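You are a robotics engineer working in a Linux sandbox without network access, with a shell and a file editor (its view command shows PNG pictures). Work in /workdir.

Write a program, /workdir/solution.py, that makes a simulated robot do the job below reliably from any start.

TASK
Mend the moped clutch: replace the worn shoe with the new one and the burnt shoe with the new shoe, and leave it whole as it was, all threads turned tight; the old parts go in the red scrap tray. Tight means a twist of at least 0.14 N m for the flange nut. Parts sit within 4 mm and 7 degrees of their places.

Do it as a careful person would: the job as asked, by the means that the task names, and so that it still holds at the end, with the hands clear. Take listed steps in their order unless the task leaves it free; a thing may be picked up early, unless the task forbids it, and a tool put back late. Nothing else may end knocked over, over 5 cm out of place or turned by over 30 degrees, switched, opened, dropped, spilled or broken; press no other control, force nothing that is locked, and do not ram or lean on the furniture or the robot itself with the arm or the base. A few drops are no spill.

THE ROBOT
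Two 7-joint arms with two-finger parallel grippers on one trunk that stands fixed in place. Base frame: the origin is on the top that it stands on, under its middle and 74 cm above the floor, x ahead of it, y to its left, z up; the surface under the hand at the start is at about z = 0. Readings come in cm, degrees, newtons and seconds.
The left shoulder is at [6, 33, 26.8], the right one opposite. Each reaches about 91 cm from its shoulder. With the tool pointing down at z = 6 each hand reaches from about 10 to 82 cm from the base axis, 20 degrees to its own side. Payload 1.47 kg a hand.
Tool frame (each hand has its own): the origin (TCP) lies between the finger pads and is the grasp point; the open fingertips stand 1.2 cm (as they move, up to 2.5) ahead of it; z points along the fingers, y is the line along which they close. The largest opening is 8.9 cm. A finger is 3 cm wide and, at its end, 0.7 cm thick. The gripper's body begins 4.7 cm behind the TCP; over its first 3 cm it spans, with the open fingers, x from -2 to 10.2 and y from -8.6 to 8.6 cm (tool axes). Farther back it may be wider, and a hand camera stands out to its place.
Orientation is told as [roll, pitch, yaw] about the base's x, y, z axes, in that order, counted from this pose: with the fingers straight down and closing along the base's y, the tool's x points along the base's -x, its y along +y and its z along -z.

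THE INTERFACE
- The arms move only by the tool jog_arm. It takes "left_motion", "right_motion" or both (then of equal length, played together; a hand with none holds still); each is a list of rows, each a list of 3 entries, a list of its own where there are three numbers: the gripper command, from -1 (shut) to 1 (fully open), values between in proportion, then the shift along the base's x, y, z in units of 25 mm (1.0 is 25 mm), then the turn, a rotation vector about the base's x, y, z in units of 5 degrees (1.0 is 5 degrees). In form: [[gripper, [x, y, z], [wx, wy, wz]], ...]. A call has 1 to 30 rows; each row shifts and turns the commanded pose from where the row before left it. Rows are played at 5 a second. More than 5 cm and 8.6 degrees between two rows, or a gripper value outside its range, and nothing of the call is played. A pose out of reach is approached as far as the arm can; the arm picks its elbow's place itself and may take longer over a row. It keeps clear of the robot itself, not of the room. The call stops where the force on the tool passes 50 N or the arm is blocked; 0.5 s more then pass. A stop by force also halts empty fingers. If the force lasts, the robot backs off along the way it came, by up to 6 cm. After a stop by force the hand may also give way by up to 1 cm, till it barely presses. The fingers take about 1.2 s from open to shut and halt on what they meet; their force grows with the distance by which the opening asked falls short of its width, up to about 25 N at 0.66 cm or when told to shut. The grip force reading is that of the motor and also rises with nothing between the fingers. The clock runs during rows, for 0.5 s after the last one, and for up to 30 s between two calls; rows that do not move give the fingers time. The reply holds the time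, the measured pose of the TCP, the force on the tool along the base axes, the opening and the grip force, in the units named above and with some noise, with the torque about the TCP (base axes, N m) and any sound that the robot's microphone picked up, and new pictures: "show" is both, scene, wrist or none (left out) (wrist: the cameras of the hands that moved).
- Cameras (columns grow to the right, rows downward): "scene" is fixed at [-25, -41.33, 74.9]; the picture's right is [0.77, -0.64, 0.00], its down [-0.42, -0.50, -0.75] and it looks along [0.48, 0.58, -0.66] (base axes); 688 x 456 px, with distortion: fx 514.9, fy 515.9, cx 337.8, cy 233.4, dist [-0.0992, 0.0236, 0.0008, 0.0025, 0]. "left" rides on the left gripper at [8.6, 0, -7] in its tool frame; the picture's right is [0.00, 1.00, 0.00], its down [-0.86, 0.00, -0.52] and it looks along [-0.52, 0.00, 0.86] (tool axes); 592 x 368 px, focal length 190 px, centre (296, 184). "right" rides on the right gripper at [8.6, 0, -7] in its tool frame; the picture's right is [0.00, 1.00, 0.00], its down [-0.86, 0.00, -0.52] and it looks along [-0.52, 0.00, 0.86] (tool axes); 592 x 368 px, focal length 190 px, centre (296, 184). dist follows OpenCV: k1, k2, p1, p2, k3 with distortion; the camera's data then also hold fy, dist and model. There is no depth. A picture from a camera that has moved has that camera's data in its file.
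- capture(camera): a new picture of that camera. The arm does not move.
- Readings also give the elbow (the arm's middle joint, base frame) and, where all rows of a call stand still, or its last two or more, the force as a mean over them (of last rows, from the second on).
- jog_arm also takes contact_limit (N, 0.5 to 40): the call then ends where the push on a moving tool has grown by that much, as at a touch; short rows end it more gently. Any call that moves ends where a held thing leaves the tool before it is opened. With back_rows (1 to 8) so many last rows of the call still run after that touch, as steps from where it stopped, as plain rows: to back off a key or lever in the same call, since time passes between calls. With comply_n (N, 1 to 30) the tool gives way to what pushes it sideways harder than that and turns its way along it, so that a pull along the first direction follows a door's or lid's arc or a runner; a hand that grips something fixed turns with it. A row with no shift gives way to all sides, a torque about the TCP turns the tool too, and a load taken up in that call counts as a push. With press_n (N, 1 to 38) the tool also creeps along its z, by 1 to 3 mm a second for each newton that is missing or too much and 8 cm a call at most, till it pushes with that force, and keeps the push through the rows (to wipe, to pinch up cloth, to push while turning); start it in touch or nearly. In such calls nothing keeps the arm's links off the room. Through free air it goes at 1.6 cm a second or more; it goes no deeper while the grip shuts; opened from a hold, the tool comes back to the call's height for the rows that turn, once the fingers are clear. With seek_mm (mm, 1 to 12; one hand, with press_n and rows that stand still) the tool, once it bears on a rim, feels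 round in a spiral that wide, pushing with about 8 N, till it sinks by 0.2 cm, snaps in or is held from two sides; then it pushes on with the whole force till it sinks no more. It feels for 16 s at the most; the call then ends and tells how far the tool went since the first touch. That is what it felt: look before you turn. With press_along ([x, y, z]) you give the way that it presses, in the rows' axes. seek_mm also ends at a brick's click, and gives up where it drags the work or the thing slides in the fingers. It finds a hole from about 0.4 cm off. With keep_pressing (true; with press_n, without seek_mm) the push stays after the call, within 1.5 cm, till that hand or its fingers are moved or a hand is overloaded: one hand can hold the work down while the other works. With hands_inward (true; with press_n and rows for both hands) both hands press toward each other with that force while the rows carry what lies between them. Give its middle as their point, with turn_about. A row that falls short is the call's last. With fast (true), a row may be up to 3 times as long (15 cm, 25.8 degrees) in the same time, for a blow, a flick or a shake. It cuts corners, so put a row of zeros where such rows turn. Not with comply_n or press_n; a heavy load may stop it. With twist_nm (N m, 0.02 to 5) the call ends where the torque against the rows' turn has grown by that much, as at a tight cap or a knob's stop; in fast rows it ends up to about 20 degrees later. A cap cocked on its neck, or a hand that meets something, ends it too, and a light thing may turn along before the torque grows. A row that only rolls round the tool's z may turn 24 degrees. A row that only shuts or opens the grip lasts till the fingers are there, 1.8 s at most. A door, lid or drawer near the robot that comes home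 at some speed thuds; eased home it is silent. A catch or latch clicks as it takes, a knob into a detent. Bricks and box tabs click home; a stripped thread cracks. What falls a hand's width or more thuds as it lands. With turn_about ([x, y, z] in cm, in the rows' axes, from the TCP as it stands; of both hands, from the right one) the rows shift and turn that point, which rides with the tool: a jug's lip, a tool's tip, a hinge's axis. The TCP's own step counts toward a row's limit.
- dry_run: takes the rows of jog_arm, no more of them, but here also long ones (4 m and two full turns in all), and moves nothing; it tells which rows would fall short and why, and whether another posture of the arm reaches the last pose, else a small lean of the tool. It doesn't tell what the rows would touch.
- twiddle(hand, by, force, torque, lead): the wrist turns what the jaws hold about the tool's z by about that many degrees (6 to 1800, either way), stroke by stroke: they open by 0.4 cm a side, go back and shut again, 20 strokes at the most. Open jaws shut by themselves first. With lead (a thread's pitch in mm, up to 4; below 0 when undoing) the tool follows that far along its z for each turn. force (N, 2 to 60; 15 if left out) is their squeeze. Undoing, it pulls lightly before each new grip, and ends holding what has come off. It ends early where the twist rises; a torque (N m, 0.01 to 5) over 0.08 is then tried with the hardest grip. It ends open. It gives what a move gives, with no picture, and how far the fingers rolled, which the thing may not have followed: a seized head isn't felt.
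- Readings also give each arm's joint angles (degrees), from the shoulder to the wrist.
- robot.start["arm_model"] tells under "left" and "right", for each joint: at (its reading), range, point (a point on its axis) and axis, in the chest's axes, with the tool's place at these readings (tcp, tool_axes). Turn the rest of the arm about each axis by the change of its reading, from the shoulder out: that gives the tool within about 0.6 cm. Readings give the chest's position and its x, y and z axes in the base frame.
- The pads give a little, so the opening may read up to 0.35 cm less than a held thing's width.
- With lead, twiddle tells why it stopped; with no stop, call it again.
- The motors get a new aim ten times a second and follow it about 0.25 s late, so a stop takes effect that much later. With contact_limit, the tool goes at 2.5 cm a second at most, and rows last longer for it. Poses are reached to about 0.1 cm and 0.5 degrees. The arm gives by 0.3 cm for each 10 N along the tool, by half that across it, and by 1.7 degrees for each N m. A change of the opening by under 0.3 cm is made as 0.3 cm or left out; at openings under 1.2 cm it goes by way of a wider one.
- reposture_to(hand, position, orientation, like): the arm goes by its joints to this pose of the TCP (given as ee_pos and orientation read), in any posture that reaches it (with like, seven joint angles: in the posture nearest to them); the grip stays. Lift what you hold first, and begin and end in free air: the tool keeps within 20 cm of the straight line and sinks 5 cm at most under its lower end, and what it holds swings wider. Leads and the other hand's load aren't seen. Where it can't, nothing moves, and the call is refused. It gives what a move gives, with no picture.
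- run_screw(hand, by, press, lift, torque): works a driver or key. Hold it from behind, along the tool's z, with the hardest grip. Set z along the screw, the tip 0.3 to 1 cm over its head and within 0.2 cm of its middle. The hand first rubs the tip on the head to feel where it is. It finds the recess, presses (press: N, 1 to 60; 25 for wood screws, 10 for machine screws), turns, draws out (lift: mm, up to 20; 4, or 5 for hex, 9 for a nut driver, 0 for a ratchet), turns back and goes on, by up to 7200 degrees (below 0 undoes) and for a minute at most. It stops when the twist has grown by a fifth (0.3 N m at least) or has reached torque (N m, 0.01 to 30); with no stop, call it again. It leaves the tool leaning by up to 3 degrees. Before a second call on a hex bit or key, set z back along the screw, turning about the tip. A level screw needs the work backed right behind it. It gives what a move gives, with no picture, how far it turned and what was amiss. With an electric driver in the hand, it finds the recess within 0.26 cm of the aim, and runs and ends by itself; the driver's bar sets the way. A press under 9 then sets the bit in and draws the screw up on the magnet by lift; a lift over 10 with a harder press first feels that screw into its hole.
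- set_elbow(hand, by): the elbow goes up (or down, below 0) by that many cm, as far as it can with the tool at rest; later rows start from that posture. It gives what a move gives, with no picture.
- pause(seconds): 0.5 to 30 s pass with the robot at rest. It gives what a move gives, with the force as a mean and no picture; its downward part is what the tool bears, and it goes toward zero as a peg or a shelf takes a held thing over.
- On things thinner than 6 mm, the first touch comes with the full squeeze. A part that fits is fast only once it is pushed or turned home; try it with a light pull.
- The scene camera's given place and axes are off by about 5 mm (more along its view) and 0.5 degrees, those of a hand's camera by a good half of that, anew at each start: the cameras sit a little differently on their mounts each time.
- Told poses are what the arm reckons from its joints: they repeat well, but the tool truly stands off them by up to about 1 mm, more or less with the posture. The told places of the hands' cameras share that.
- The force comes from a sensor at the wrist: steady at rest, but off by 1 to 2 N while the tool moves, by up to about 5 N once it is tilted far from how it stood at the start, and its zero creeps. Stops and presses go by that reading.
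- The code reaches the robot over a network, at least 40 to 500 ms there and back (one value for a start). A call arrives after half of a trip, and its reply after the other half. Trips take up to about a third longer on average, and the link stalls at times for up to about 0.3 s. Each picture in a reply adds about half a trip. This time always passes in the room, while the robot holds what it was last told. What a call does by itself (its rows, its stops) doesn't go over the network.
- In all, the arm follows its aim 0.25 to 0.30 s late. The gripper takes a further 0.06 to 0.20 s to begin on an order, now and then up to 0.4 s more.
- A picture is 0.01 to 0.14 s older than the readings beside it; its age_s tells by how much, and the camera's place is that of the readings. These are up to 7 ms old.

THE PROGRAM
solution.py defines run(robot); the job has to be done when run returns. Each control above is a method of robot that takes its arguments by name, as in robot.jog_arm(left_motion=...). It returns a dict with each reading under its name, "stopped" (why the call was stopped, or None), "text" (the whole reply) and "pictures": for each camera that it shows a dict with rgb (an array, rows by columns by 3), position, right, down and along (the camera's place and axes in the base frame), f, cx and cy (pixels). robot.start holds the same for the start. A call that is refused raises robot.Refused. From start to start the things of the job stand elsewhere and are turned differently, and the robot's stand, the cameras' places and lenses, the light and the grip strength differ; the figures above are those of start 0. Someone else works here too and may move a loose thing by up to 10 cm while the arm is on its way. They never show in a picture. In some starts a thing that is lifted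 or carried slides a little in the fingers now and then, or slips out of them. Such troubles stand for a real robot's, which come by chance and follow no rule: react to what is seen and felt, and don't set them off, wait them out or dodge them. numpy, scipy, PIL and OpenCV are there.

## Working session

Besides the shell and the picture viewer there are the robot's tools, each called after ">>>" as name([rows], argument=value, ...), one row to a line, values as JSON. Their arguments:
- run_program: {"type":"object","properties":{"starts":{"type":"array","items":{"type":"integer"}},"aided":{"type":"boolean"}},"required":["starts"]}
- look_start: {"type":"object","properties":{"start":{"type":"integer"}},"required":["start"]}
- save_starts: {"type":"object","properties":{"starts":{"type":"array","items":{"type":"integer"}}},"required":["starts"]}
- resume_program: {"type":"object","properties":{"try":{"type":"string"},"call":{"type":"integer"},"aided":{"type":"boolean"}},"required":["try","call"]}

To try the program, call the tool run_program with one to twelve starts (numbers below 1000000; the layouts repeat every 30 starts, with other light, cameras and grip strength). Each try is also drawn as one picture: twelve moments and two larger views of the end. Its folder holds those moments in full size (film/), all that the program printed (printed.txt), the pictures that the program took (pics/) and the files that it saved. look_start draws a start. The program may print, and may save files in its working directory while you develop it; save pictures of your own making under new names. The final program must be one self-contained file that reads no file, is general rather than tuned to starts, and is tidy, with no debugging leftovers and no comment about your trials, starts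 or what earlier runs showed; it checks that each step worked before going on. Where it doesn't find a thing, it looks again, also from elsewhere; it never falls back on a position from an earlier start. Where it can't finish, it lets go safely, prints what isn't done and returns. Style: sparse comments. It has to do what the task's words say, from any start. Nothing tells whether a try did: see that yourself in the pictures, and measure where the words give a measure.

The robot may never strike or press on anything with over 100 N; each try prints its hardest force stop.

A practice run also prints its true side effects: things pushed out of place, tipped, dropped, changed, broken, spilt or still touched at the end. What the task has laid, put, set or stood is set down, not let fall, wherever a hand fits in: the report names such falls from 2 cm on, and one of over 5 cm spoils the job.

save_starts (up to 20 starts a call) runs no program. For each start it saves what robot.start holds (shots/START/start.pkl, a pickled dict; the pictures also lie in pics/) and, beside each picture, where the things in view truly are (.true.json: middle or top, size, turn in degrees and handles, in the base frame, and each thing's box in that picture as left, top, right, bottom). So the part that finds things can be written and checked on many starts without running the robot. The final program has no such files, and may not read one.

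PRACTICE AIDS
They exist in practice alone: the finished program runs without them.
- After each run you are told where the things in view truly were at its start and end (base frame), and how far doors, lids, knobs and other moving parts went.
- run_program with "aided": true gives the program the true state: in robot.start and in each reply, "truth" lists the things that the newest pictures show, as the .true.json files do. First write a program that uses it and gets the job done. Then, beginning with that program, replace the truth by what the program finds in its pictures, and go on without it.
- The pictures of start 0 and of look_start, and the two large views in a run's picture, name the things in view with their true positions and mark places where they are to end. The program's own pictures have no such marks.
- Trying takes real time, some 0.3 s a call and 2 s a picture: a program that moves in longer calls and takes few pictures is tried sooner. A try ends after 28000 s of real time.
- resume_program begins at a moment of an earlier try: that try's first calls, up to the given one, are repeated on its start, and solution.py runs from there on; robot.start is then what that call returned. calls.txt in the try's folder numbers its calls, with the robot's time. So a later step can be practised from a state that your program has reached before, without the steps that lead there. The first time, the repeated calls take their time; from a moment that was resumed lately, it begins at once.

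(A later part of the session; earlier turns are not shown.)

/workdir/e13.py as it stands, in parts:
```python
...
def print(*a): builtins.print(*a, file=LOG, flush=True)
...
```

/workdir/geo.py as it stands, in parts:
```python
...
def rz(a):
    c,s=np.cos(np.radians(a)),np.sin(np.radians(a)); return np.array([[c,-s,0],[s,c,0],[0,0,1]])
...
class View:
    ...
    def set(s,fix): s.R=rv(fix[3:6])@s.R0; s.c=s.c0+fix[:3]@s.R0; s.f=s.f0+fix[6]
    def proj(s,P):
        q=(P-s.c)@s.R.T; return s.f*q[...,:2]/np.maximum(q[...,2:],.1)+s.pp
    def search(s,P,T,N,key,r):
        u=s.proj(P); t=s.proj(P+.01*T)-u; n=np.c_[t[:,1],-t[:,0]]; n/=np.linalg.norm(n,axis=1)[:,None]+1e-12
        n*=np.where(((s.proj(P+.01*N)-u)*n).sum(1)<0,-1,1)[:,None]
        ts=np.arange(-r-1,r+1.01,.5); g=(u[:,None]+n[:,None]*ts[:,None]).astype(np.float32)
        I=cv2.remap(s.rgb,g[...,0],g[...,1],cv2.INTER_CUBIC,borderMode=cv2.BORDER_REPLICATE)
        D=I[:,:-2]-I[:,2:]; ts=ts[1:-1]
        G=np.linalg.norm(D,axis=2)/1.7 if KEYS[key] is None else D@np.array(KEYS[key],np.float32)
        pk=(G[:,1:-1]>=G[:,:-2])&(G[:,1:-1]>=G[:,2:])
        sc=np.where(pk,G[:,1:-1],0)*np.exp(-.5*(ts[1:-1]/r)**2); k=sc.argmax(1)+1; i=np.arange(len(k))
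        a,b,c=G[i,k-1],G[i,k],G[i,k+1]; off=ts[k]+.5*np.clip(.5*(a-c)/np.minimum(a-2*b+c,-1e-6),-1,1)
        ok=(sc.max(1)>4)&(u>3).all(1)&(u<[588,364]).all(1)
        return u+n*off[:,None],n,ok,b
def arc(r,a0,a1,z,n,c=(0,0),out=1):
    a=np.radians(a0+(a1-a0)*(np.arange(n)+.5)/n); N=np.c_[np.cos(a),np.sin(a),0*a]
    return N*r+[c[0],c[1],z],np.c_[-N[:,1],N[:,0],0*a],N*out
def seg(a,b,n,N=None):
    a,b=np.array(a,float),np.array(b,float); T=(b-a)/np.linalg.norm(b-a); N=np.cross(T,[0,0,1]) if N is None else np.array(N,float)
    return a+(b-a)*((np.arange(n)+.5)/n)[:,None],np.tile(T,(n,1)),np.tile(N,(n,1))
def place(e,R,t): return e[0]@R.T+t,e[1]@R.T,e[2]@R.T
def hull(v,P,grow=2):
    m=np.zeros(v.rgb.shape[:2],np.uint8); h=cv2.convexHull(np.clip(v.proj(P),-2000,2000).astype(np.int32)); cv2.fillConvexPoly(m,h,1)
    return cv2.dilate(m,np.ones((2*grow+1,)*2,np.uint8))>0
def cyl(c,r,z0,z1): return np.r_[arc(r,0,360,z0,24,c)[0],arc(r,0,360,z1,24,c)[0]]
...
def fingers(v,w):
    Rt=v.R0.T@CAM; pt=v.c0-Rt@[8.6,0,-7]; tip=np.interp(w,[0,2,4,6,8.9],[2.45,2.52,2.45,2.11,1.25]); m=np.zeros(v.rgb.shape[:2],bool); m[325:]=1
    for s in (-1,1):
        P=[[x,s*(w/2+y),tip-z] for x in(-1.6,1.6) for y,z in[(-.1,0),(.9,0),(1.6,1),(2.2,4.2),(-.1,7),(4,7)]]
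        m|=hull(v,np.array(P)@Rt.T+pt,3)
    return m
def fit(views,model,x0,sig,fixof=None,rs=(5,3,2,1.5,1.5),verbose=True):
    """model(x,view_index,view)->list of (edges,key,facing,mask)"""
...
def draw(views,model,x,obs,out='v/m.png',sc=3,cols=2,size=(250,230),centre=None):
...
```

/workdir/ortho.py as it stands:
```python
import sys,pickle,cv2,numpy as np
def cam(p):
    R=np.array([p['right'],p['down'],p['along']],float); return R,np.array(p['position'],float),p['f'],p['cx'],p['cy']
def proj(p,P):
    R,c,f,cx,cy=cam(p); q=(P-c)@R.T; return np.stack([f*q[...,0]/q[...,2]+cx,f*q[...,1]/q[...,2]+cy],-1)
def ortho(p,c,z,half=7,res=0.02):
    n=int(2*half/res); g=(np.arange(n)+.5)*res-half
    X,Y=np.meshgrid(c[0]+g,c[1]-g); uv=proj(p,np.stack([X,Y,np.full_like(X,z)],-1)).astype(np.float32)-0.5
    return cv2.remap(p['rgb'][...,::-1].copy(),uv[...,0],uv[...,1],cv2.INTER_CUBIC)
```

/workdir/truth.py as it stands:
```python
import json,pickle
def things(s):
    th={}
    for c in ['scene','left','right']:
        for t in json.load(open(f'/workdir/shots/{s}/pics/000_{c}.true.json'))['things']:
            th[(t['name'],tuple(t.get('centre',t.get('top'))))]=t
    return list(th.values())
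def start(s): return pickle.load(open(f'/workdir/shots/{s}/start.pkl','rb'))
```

View /workdir/v/m.png

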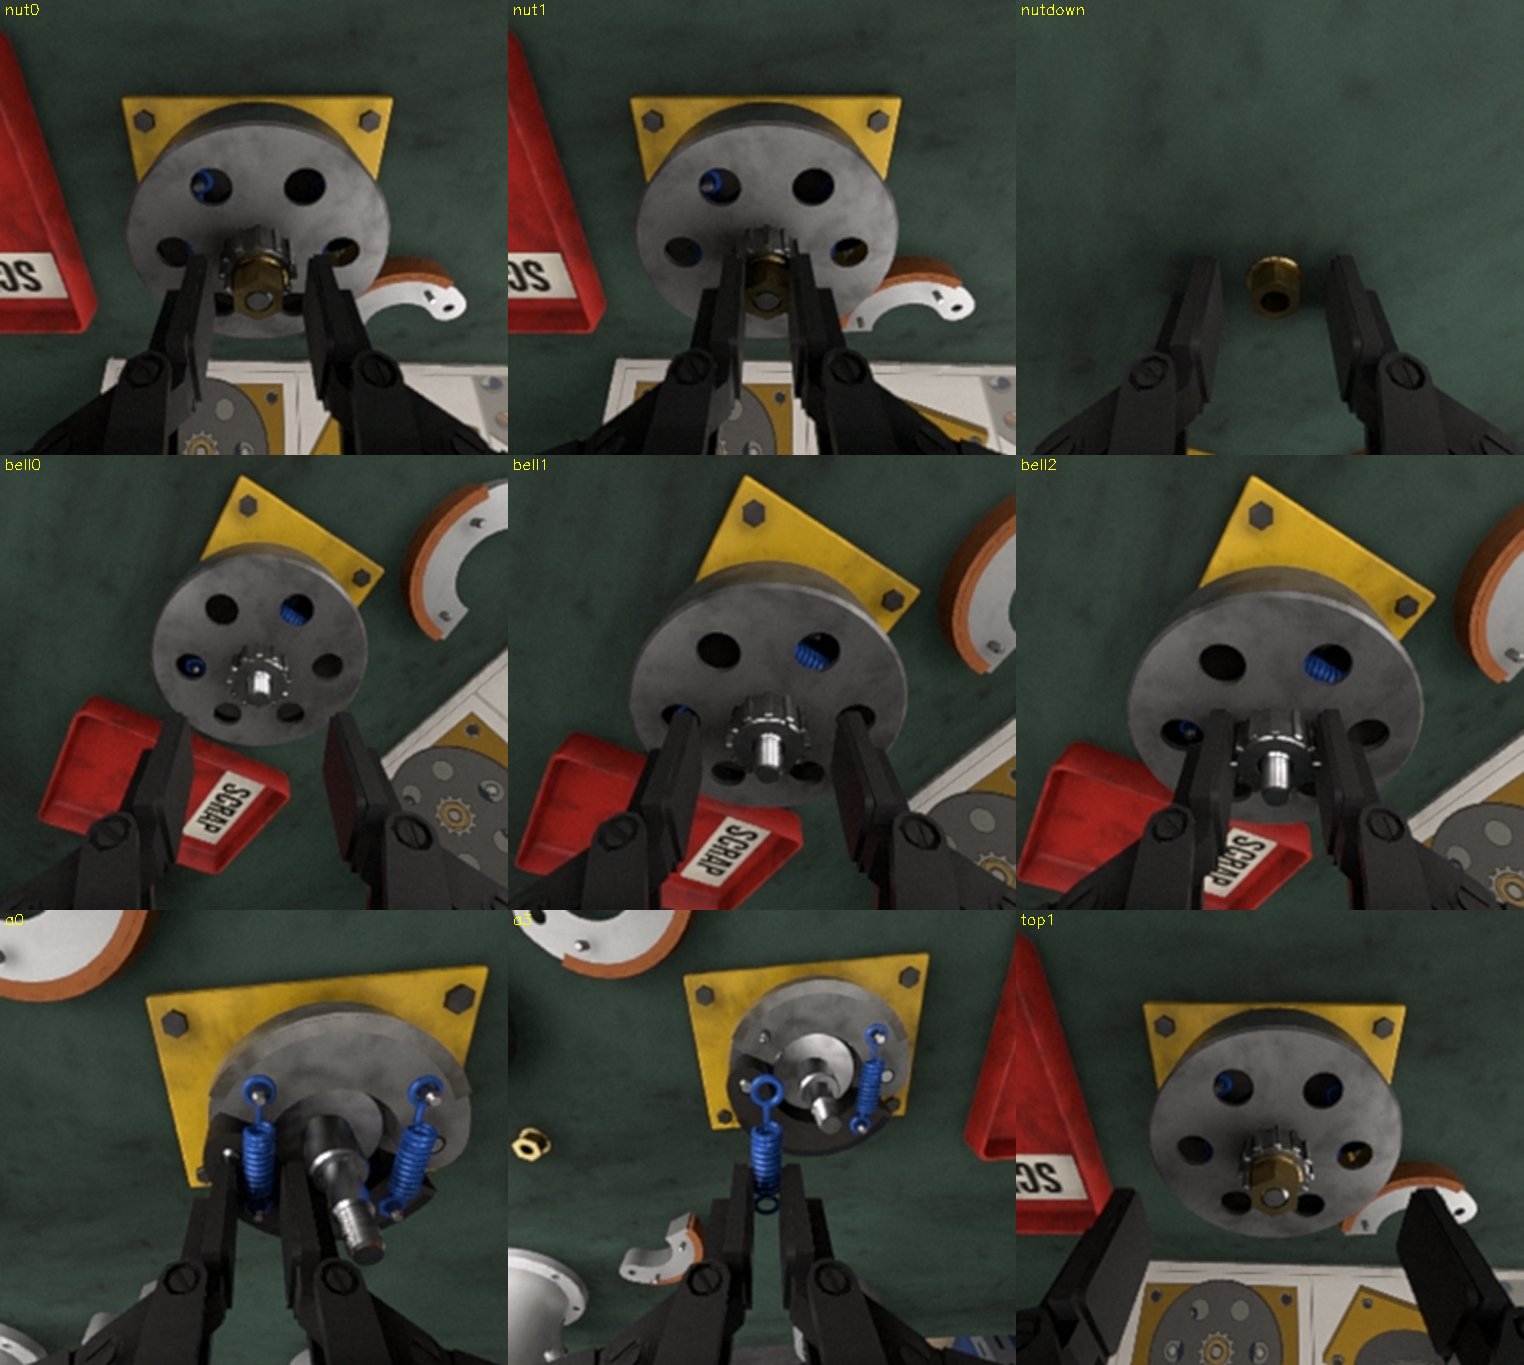

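```bash
cd /workdir && cat > g3.py <<'E'
from geo import *
import sys
FIX=np.array([-.194,-.094,-.223,.081,-.182,-.025,0])
def L(fs):
    V=[View('runs/'+f+'.pkl') for f in fs]
    for v in V: v.set(FIX)
    return V
what=sys.argv[1]
if what=='bell':
    V=L(['004_start1/top0','004_start1/top1','004_start1/top2','007_start1/bell0','007_start1/bell1','005_start1/nut0']); W=[8.9,8.9,8.9,5,5,3.5]
    names='X Y yaw R zt zb zr hr hR'.split(); x0=[29.4,3.1,0,5.65,7,3.6,6.9,.75,3.6]; sig=[.3,.3,3,.2,.3,.3,.3,.1,.2]; x0[2]=30
    def model(x,i,v,m):
        X,Y,yaw,R,zt,zb,zr,hr,hR=x; t=np.array([X,Y,0]); mask=(fingers(v,W[i])|hull(v,cyl(t,1.6,7,10))) if m else None
        E=[(arc(R,0,360,zr,120,t),'any',-1),(arc(R,0,360,zb,120,t),'any',1)]
        E+=[(arc(hr,0,360,zt,16,t+rz(yaw+60*k)@[hR,0,0],-1),'light',0) for k in range(6)]
        return [(e,k,f,mask) for e,k,f in E]
    size=(230,230);sc=2
if what=='spring':
    V=L(['011_start1/bare3','011_start1/bare4','011_start1/bare0','011_start1/bare2','011_start1/a0','011_start1/bare5'])
    names='X Y yaw d ro ri ze rc zc lc'.split(); x0=[23.4,12.9,175,2.5,.55,.35,.1,.52,.52,1.35]; sig=[.3,.3,3,.1,.1,.1,.2,.1,.2,.2]
    def model(x,i,v,m):
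        X,Y,yaw,d,ro,ri,ze,rc,zc,lc=x; Q=rz(yaw); t=np.array([X,Y,0]); mask=fingers(v,8.9 if i!=4 else 6.6) if m else None
        c=Q.T@(v.c-t)-[0,0,zc]; n=np.cross([1,0,0],c); n/=np.linalg.norm(n); E=[]
        for s in(-1,1):
            a0=-140 if s>0 else 40
            E+=[arc(ro,a0,a0+280,ze,14,(s*d,0)),arc(ri,0,360,ze,12,(s*d,0),-1),seg(np.array([-1.1,0,zc])+s*rc*n,np.array([1.1,0,zc])+s*rc*n,12,s*n)]
        return [(place(e,Q,t),'blue',0,mask) for e in E]
    size=(110,110);sc=4
if what=='nut':
    V=L(['007_start1/nutdown','007_start1/in0','011_start1/bare0','011_start1/bare5','007_start1/in1','010_start1/bare'])
    names='X Y yaw rc zt rh rf zf'.split(); x0=[23.9,24.1,0,.97,1.3,.5,1.05,.15]; sig=[.3,.3,10,.05,.1,.1,.1,.1]
    def model(x,i,v,m):
        X,Y,yaw,rc,zt,rh,rf,zf=x; Q=rz(yaw); t=np.array([X,Y,0]); mask=fingers(v,8.9 if i else 3.5) if m else None
        H=[rz(60*k)@[rc,0,zt] for k in range(7)]
        E=[(seg(H[k],H[k+1],4),'yellow',-1) for k in range(6)]+[(arc(rh,0,360,zt,16,out=-1),'yellow',0),(arc(rf,0,360,zf,30),'yellow',1)]
        return [(place(e,Q,t),k,f,mask) for e,k,f in E]
    size=(60,60);sc=7
x,sd,obs=fit(V,model,x0,sig,rs=(4,3,2,1.5,1.5))
print({n:(round(a,3),round(b,3)) for n,a,b in zip(names,x.tolist(),sd.tolist())})
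draw(V,model,x,obs,sc=sc,cols=3,size=size,out=f'v/{what}.png')
E
for w in bell spring nut; do python g3.py $w; done; python -c "
import cv2,numpy as np
I=[cv2.imread(f'v/{w}.png') for w in ['bell','spring','nut']]
I=[cv2.resize(i,(1100,733),interpolation=cv2.INTER_AREA) for i in I]; cv2.imwrite('v/m.png',np.vstack(I))"
```

```text
n 970 med 0.267
{'X': (29.372, 0.002), 'Y': (3.11, 0.002), 'yaw': (28.554, 0.046), 'R': (5.565, 0.004), 'zt': (6.966, 0.007), 'zb': (3.229, 0.028), 'zr': (6.95, 0.008), 'hr': (0.804, 0.002), 'hR': (3.608, 0.003)}
n 402 med 0.272
{'X': (23.364, 0.007), 'Y': (12.91, 0.003), 'yaw': (175.561, 0.072), 'd': (2.53, 0.004), 'ro': (0.573, 0.004), 'ri': (0.272, 0.004), 'ze': (0.165, 0.012), 'rc': (0.504, 0.003), 'zc': (0.66, 0.016), 'lc': (1.35, 0.2)}
n 240 med 0.401
{'X': (23.862, 0.005), 'Y': (24.079, 0.006), 'yaw': (0.486, 1.124), 'rc': (1.057, 0.009), 'zt': (1.263, 0.01), 'rh': (0.382, 0.006), 'rf': (1.128, 0.01), 'zf': (0.114, 0.017)}
```

View /workdir/v/m.png

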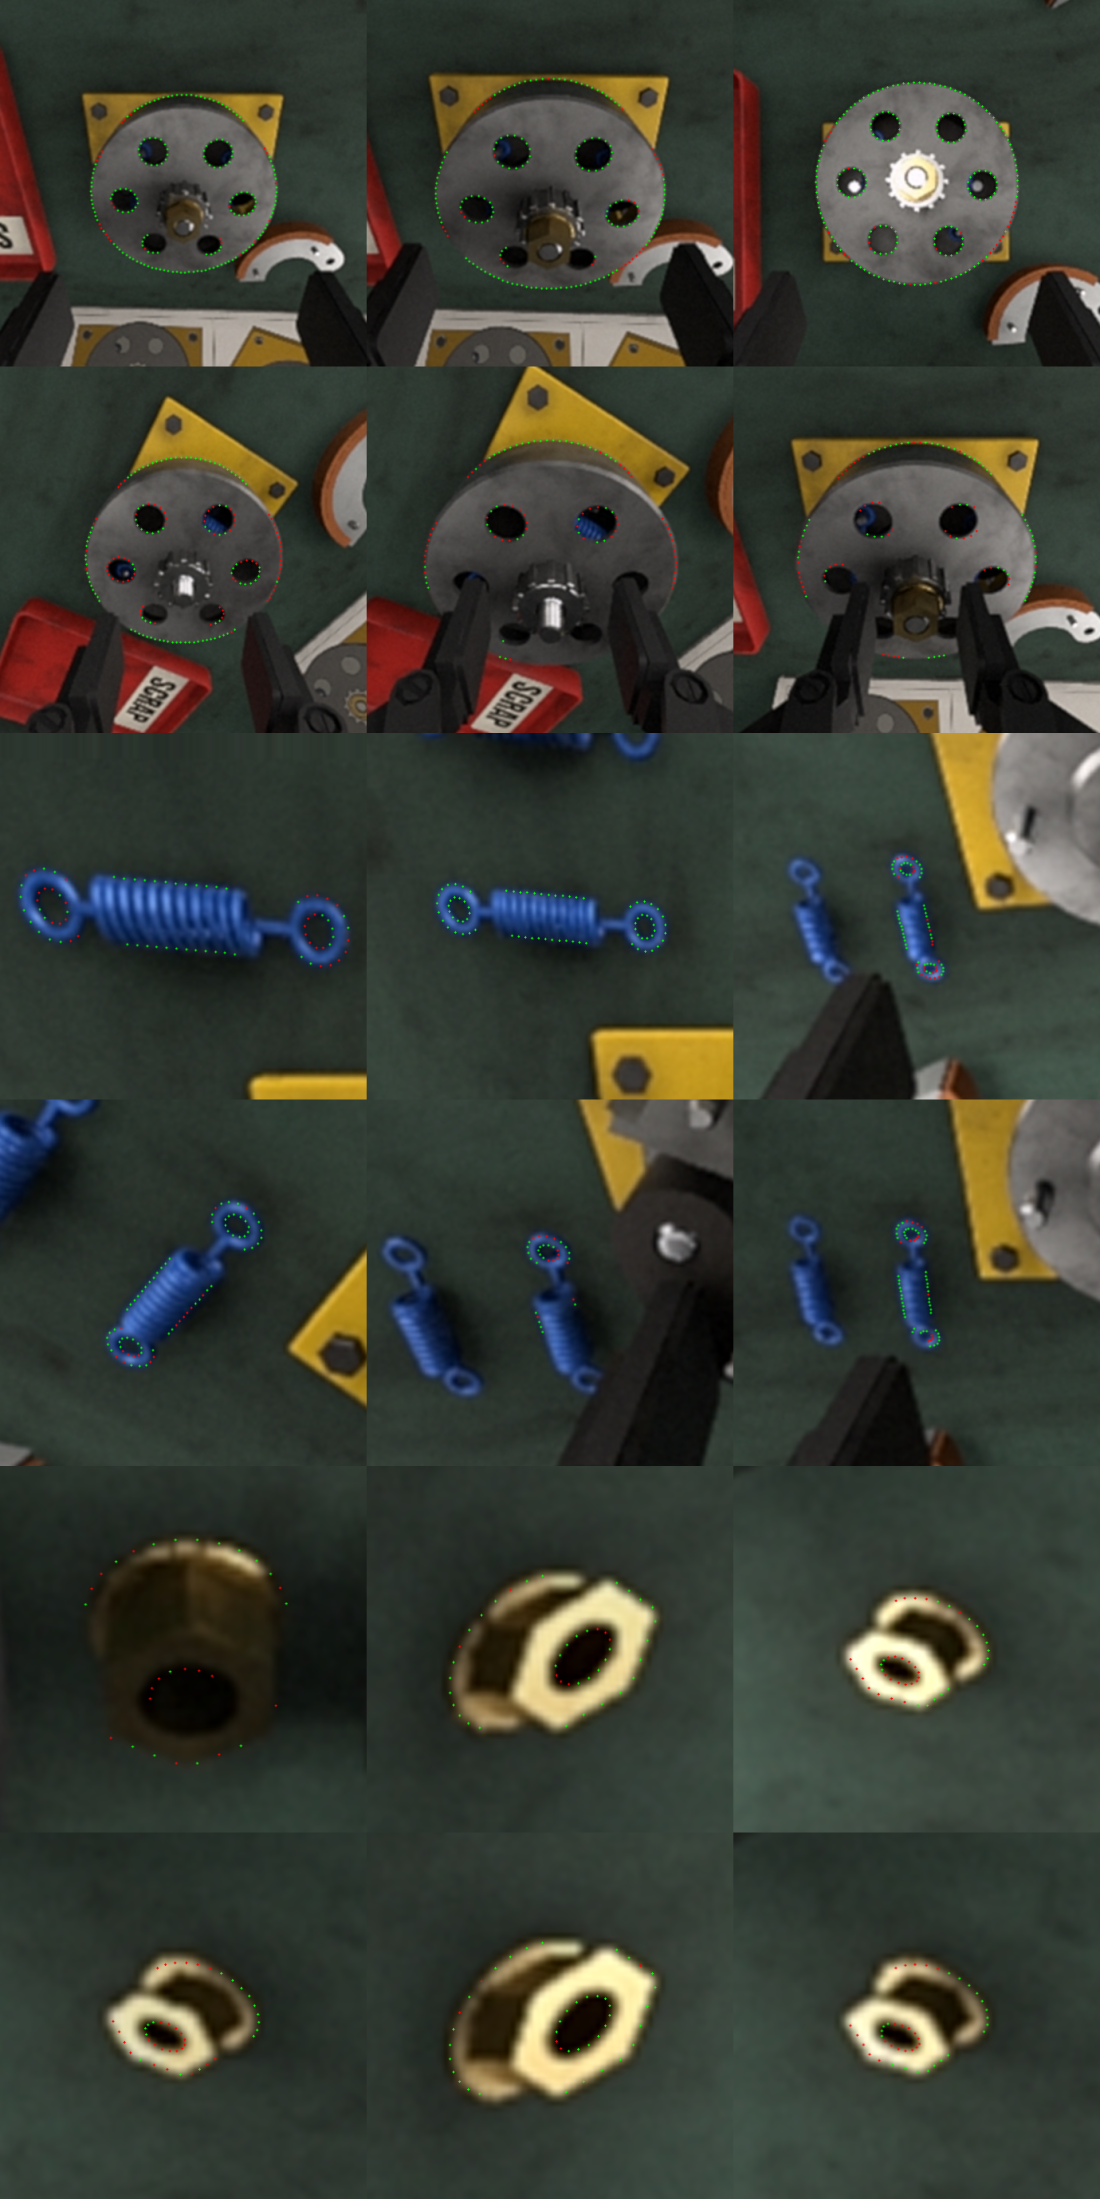

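```bash
cd /workdir && cat > c1.py <<'E'
from truth import *
from ortho import *
from geo import rz
import numpy as np
rows={}
for s in range(30):
  st=start(s);T=things(s)
  for cam in ['left','right']:
    p=st['pictures'][cam]; I=p['rgb'].astype(np.float32)
    def col(P):
        R,c,f,cx,cy=np.array([p['right'],p['down'],p['along']]),p['position'],p['f'],296,184
        u=np.round(proj(p,np.array(P,float))-.5).astype(int); ok=(u[:,0]>5)&(u[:,0]<585)&(u[:,1]>5)&(u[:,1]<215)
        return np.median(I[u[ok,1],u[ok,0]],0) if ok.sum()>len(u)*.6 else None
    C=np.array([*[t for t in T if t['name']=='clutch bell'][0]['centre'][:2],0])
    top=I[:215].reshape(-1,3); m=top[(top[:,1]>top[:,0]*1.1)&(top[:,1]>top[:,2]*.95)&(top[:,1]>20)]
    if len(m)<3000: continue
    mat=np.median(m,0); out={'mat':mat,'grip':np.median(I[350:365,250:340].reshape(-1,3),0)}
    out['tray']=col([C+[1+a,-19.5+b,.4] for a in(-5,-3,0) for b in(-3,0,3)])
    out['bell']=col([C+rz(a)@[4.9,0,7] for a in range(0,360,30)])
    for t in T:
        if t['name']=='new shoe':
            O=np.array([*t['centre'][:2],0])-rz(t['yaw'])@[.2,1.9,0]
            a=col([O+rz(t['yaw']+a)@[4.85,0,1.8] for a in range(40,140,10)]); b=col([O+rz(t['yaw']+a)@[3.4,0,1.8] for a in range(50,125,10)])
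            if a is not None: out['lin']=a; out['top']=b
    ch=lambda c:np.log((c[[0,2]]+4)/(c[1]+4))
    print(s,cam[0],' '.join('%s %s'%(k,v.astype(int).tolist()) for k,v in out.items() if v is not None)) if s%3==0 else None
    for k,v in out.items():
        if v is not None: rows.setdefault(k,[]).append(np.r_[ch(v),ch(v)-ch(mat),np.log(v[1]/mat[1])])
for k,v in rows.items(): print(k,len(v),np.percentile(v,[5,50,95],axis=0).round(2).T.tolist())
E
python c1.py
```

```text
0 l mat [42, 55, 48] grip [123, 122, 121] lin [146, 99, 76] top [165, 167, 166]
0 r mat [30, 41, 36] grip [119, 120, 120] lin [142, 91, 62] top [194, 199, 199]
3 l mat [48, 62, 52] grip [150, 150, 142] lin [143, 96, 68] top [155, 157, 149]
3 r mat [31, 38, 29] grip [127, 118, 108] lin [126, 74, 46] top [162, 155, 143]
6 l mat [71, 93, 79] grip [150, 158, 154] tray [176, 47, 40] bell [108, 115, 112] lin [193, 132, 90] top [193, 202, 195]
6 r mat [31, 43, 37] grip [99, 103, 102] tray [140, 50, 48] bell [114, 120, 116] lin [136, 88, 56] top [206, 208, 201]
9 l mat [55, 69, 62] grip [136, 135, 135] tray [145, 34, 31] bell [92, 89, 89] lin [132, 95, 69] top [128, 128, 126]
9 r mat [34, 44, 37] grip [136, 136, 129] tray [144, 57, 51] bell [127, 126, 118] lin [134, 88, 58] top [173, 173, 168]
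12 l mat [52, 66, 56] grip [117, 118, 110] tray [130, 33, 27] bell [95, 96, 91] lin [137, 101, 79] top [135, 138, 130]
12 r mat [29, 38, 31] grip [118, 116, 110] lin [141, 95, 73] top [182, 181, 174]
15 l mat [45, 59, 52] grip [127, 129, 132] lin [130, 81, 54] top [144, 149, 151]
15 r mat [38, 50, 46] grip [129, 134, 140] lin [78, 64, 50] top [208, 211, 217]
18 l mat [43, 56, 49] grip [123, 122, 119]
18 r mat [36, 48, 41] grip [116, 114, 110]
21 l mat [49, 61, 53] grip [133, 130, 131] lin [92, 60, 39] top [145, 145, 145]
21 r mat [35, 47, 41] grip [137, 137, 138] lin [132, 83, 52] top [189, 194, 191]
24 l mat [59, 75, 65] grip [44, 65, 73] tray [179, 46, 41] bell [98, 100, 98] lin [153, 106, 73] top [164, 168, 166]
24 r mat [25, 35, 30] grip [74, 74, 74] lin [39, 14, 0] top [152, 158, 158]
27 l mat [49, 63, 53] grip [115, 117, 113]
27 r mat [28, 38, 33] grip [144, 149, 146] lin [129, 84, 56] top [162, 171, 168]
mat 60 [[-0.31, -0.25, -0.19], [-0.19, -0.14, -0.08], [0.0, 0.0, 0.0], [0.0, 0.0, 0.0], [0.0, 0.0, 0.0]]
grip 60 [[-0.06, -0.01, 0.06], [-0.07, -0.01, 0.04], [0.21, 0.24, 0.28], [0.1, 0.13, 0.16], [0.53, 0.86, 1.15]]
lin 49 [[0.14, 0.39, 0.5], [-0.52, -0.36, -0.21], [0.37, 0.63, 0.74], [-0.37, -0.23, -0.04], [-0.07, 0.53, 0.88]]
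top 49 [[-0.05, -0.02, 0.03], [-0.05, -0.01, 0.02], [0.2, 0.22, 0.28], [0.1, 0.12, 0.16], [0.74, 1.23, 1.62]]
tray 30 [[0.82, 1.12, 1.36], [-0.19, -0.09, -0.03], [1.07, 1.38, 1.59], [-0.03, 0.04, 0.1], [-0.75, -0.19, 0.38]]
bell 26 [[-0.06, -0.01, 0.05], [-0.08, -0.03, 0.02], [0.21, 0.23, 0.26], [0.09, 0.12, 0.14], [0.22, 0.91, 1.14]]
```

```bash
cd /workdir && python mont.py runs/014_start{2,3,4,6,8,9,12,15,16,20,21}/n0.pkl runs/012_start7/o1.pkl -s 0.66 -c 4; cat runs/015_start3/pics/$(ls runs/015_start3/pics | grep -v true | grep json | tail -1); ls runs/015_start3/pics | head
```

```text
{"position": [32.25, -1.79, 15.03], "right": [-0.9948, -0.1023, 0.0021], "down": [-0.0866, 0.8523, 0.5159], "along": [-0.0546, 0.513, -0.8566], "f": 189.6, "cx": 296.0, "cy": 184.0, "age_s": 0.026}000_left.json
000_left.png
000_right.json
000_right.png
000_scene.json
000_scene.png
004_scene.json
004_scene.png
006_left.json
006_left.png
```

View /workdir/v/m.png

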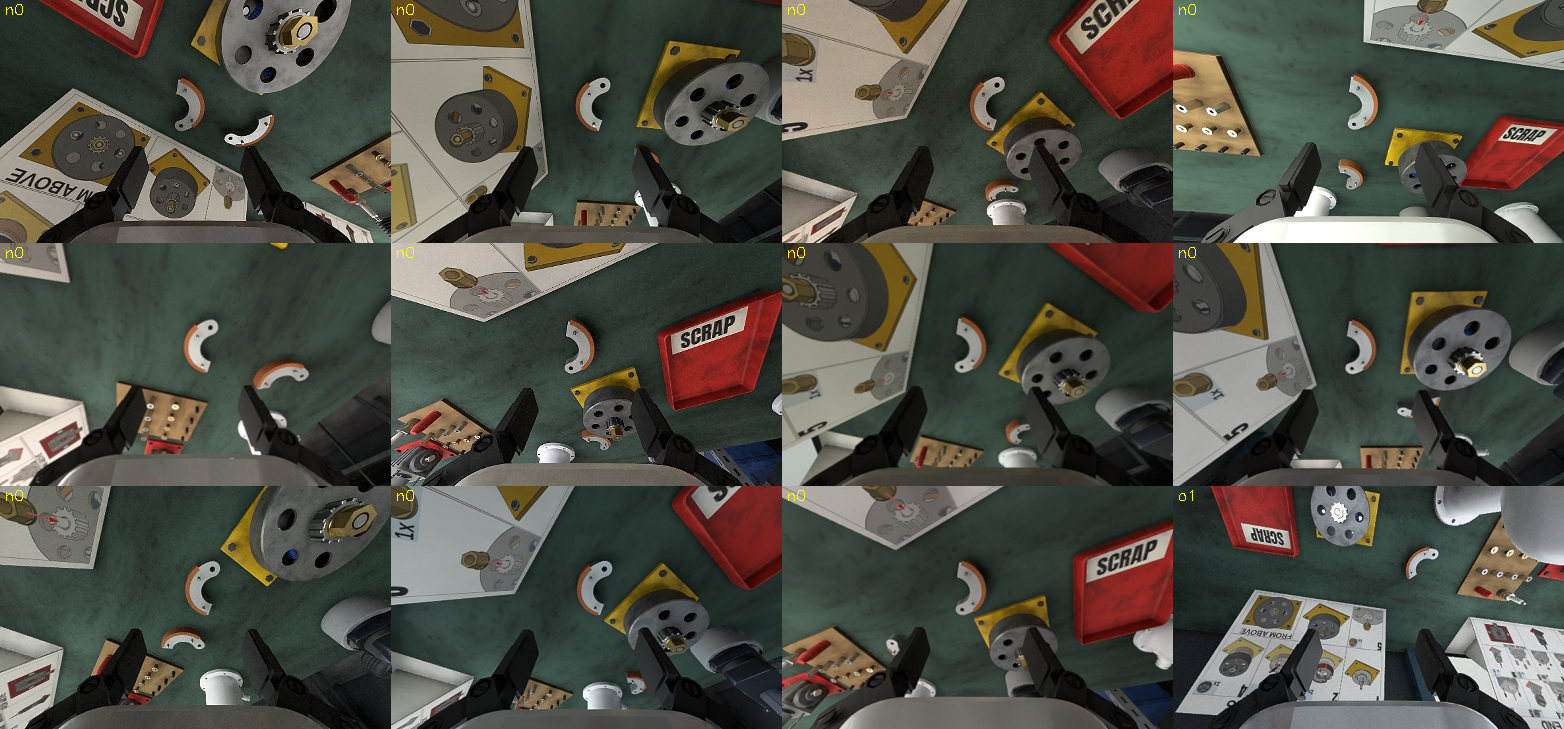

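```bash
cd /workdir && sed -i 's/s.rgb=p\[.rgb.\].astype(np.float32);/s.rgb=255*(p["rgb"].astype(np.float32)\/255)**float(__import__("os").environ.get("G",1));/; s/sc.max(1)>4/sc.max(1)>1/' geo.py && for g in 1 2.2; do echo G=$g; G=$g python g1.py; G=$g python g2.py; G=$g python g3.py spring;  G=$g python g3.py bell; G=$g python g3.py nut; done | sed "s/'//g; s/, 0\.[0-9]*)/)/g"
```

```text
G=1
n 1194 med 0.173
{fx: (-0.196), fy: (-0.094), fz: (-0.215), rx: (0.08), ry: (-0.19), rz: (-0.011), df: (0.0), X: (29.397), Y: (3.103), yaw: (0.018), a: (5.205), b: (7.025), h: (0.758), h0: (0.0), bx: (4.113), by: (5.931), br: (0.539), bh: (1.204), R: (4.739), Rz: (3.5)}
n 1496 med 0.226
{X: (40.124), Y: (13.459), yaw: (122.884), ri: (2.501), ro: (4.891), rb: (1.186), rh: (0.367), end: (152.814), l0: (27.213), l1: (150.775), li: (4.461), lo: (5.182), h: (1.839), hl: (1.802), p0: (37.645), p1: (132.481), rp: (0.226), hp: (2.8)}
n 403 med 0.256
{X: (23.365), Y: (12.91), yaw: (175.537), d: (2.531), ro: (0.572), ri: (0.272), ze: (0.165), rc: (0.503), zc: (0.659), lc: (1.35)}
n 981 med 0.259
{X: (29.371), Y: (3.11), yaw: (28.559), R: (5.565), zt: (6.967), zb: (3.229), zr: (6.948), hr: (0.804), hR: (3.608)}
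n 255 med 0.438
{X: (23.86), Y: (24.081), yaw: (0.907, 1.01), rc: (1.036), zt: (1.281), rh: (0.386), rf: (1.126), zf: (0.108)}
G=2.2
n 1180 med 0.162
{fx: (-0.201), fy: (-0.08), fz: (-0.172), rx: (0.051), ry: (-0.228), rz: (0.104), df: (0.0), X: (29.403), Y: (3.102), yaw: (0.14), a: (5.154), b: (6.97), h: (0.755), h0: (0.0), bx: (4.105), by: (5.898), br: (0.583), bh: (1.239), R: (4.714), Rz: (3.5)}
n 1490 med 0.214
{X: (40.129), Y: (13.458), yaw: (122.876), ri: (2.532), ro: (4.864), rb: (1.156), rh: (0.411), end: (152.204), l0: (23.625), l1: (148.701), li: (4.449), lo: (5.148), h: (1.842), hl: (1.794), p0: (37.896), p1: (132.427), rp: (0.241), hp: (2.8)}
n 388 med 0.212
{X: (23.369), Y: (12.926), yaw: (175.456), d: (2.532), ro: (0.524), ri: (0.331), ze: (0.181), rc: (0.466), zc: (0.552), lc: (1.35)}
n 972 med 0.223
{X: (29.366), Y: (3.102), yaw: (28.458), R: (5.524), zt: (6.985), zb: (2.908), zr: (6.981), hr: (0.834), hR: (3.605)}
n 236 med 0.224
{X: (23.875), Y: (24.089), yaw: (0.313, 1.071), rc: (0.984), zt: (1.269), rh: (0.503), rf: (1.069), zf: (0.109)}
```

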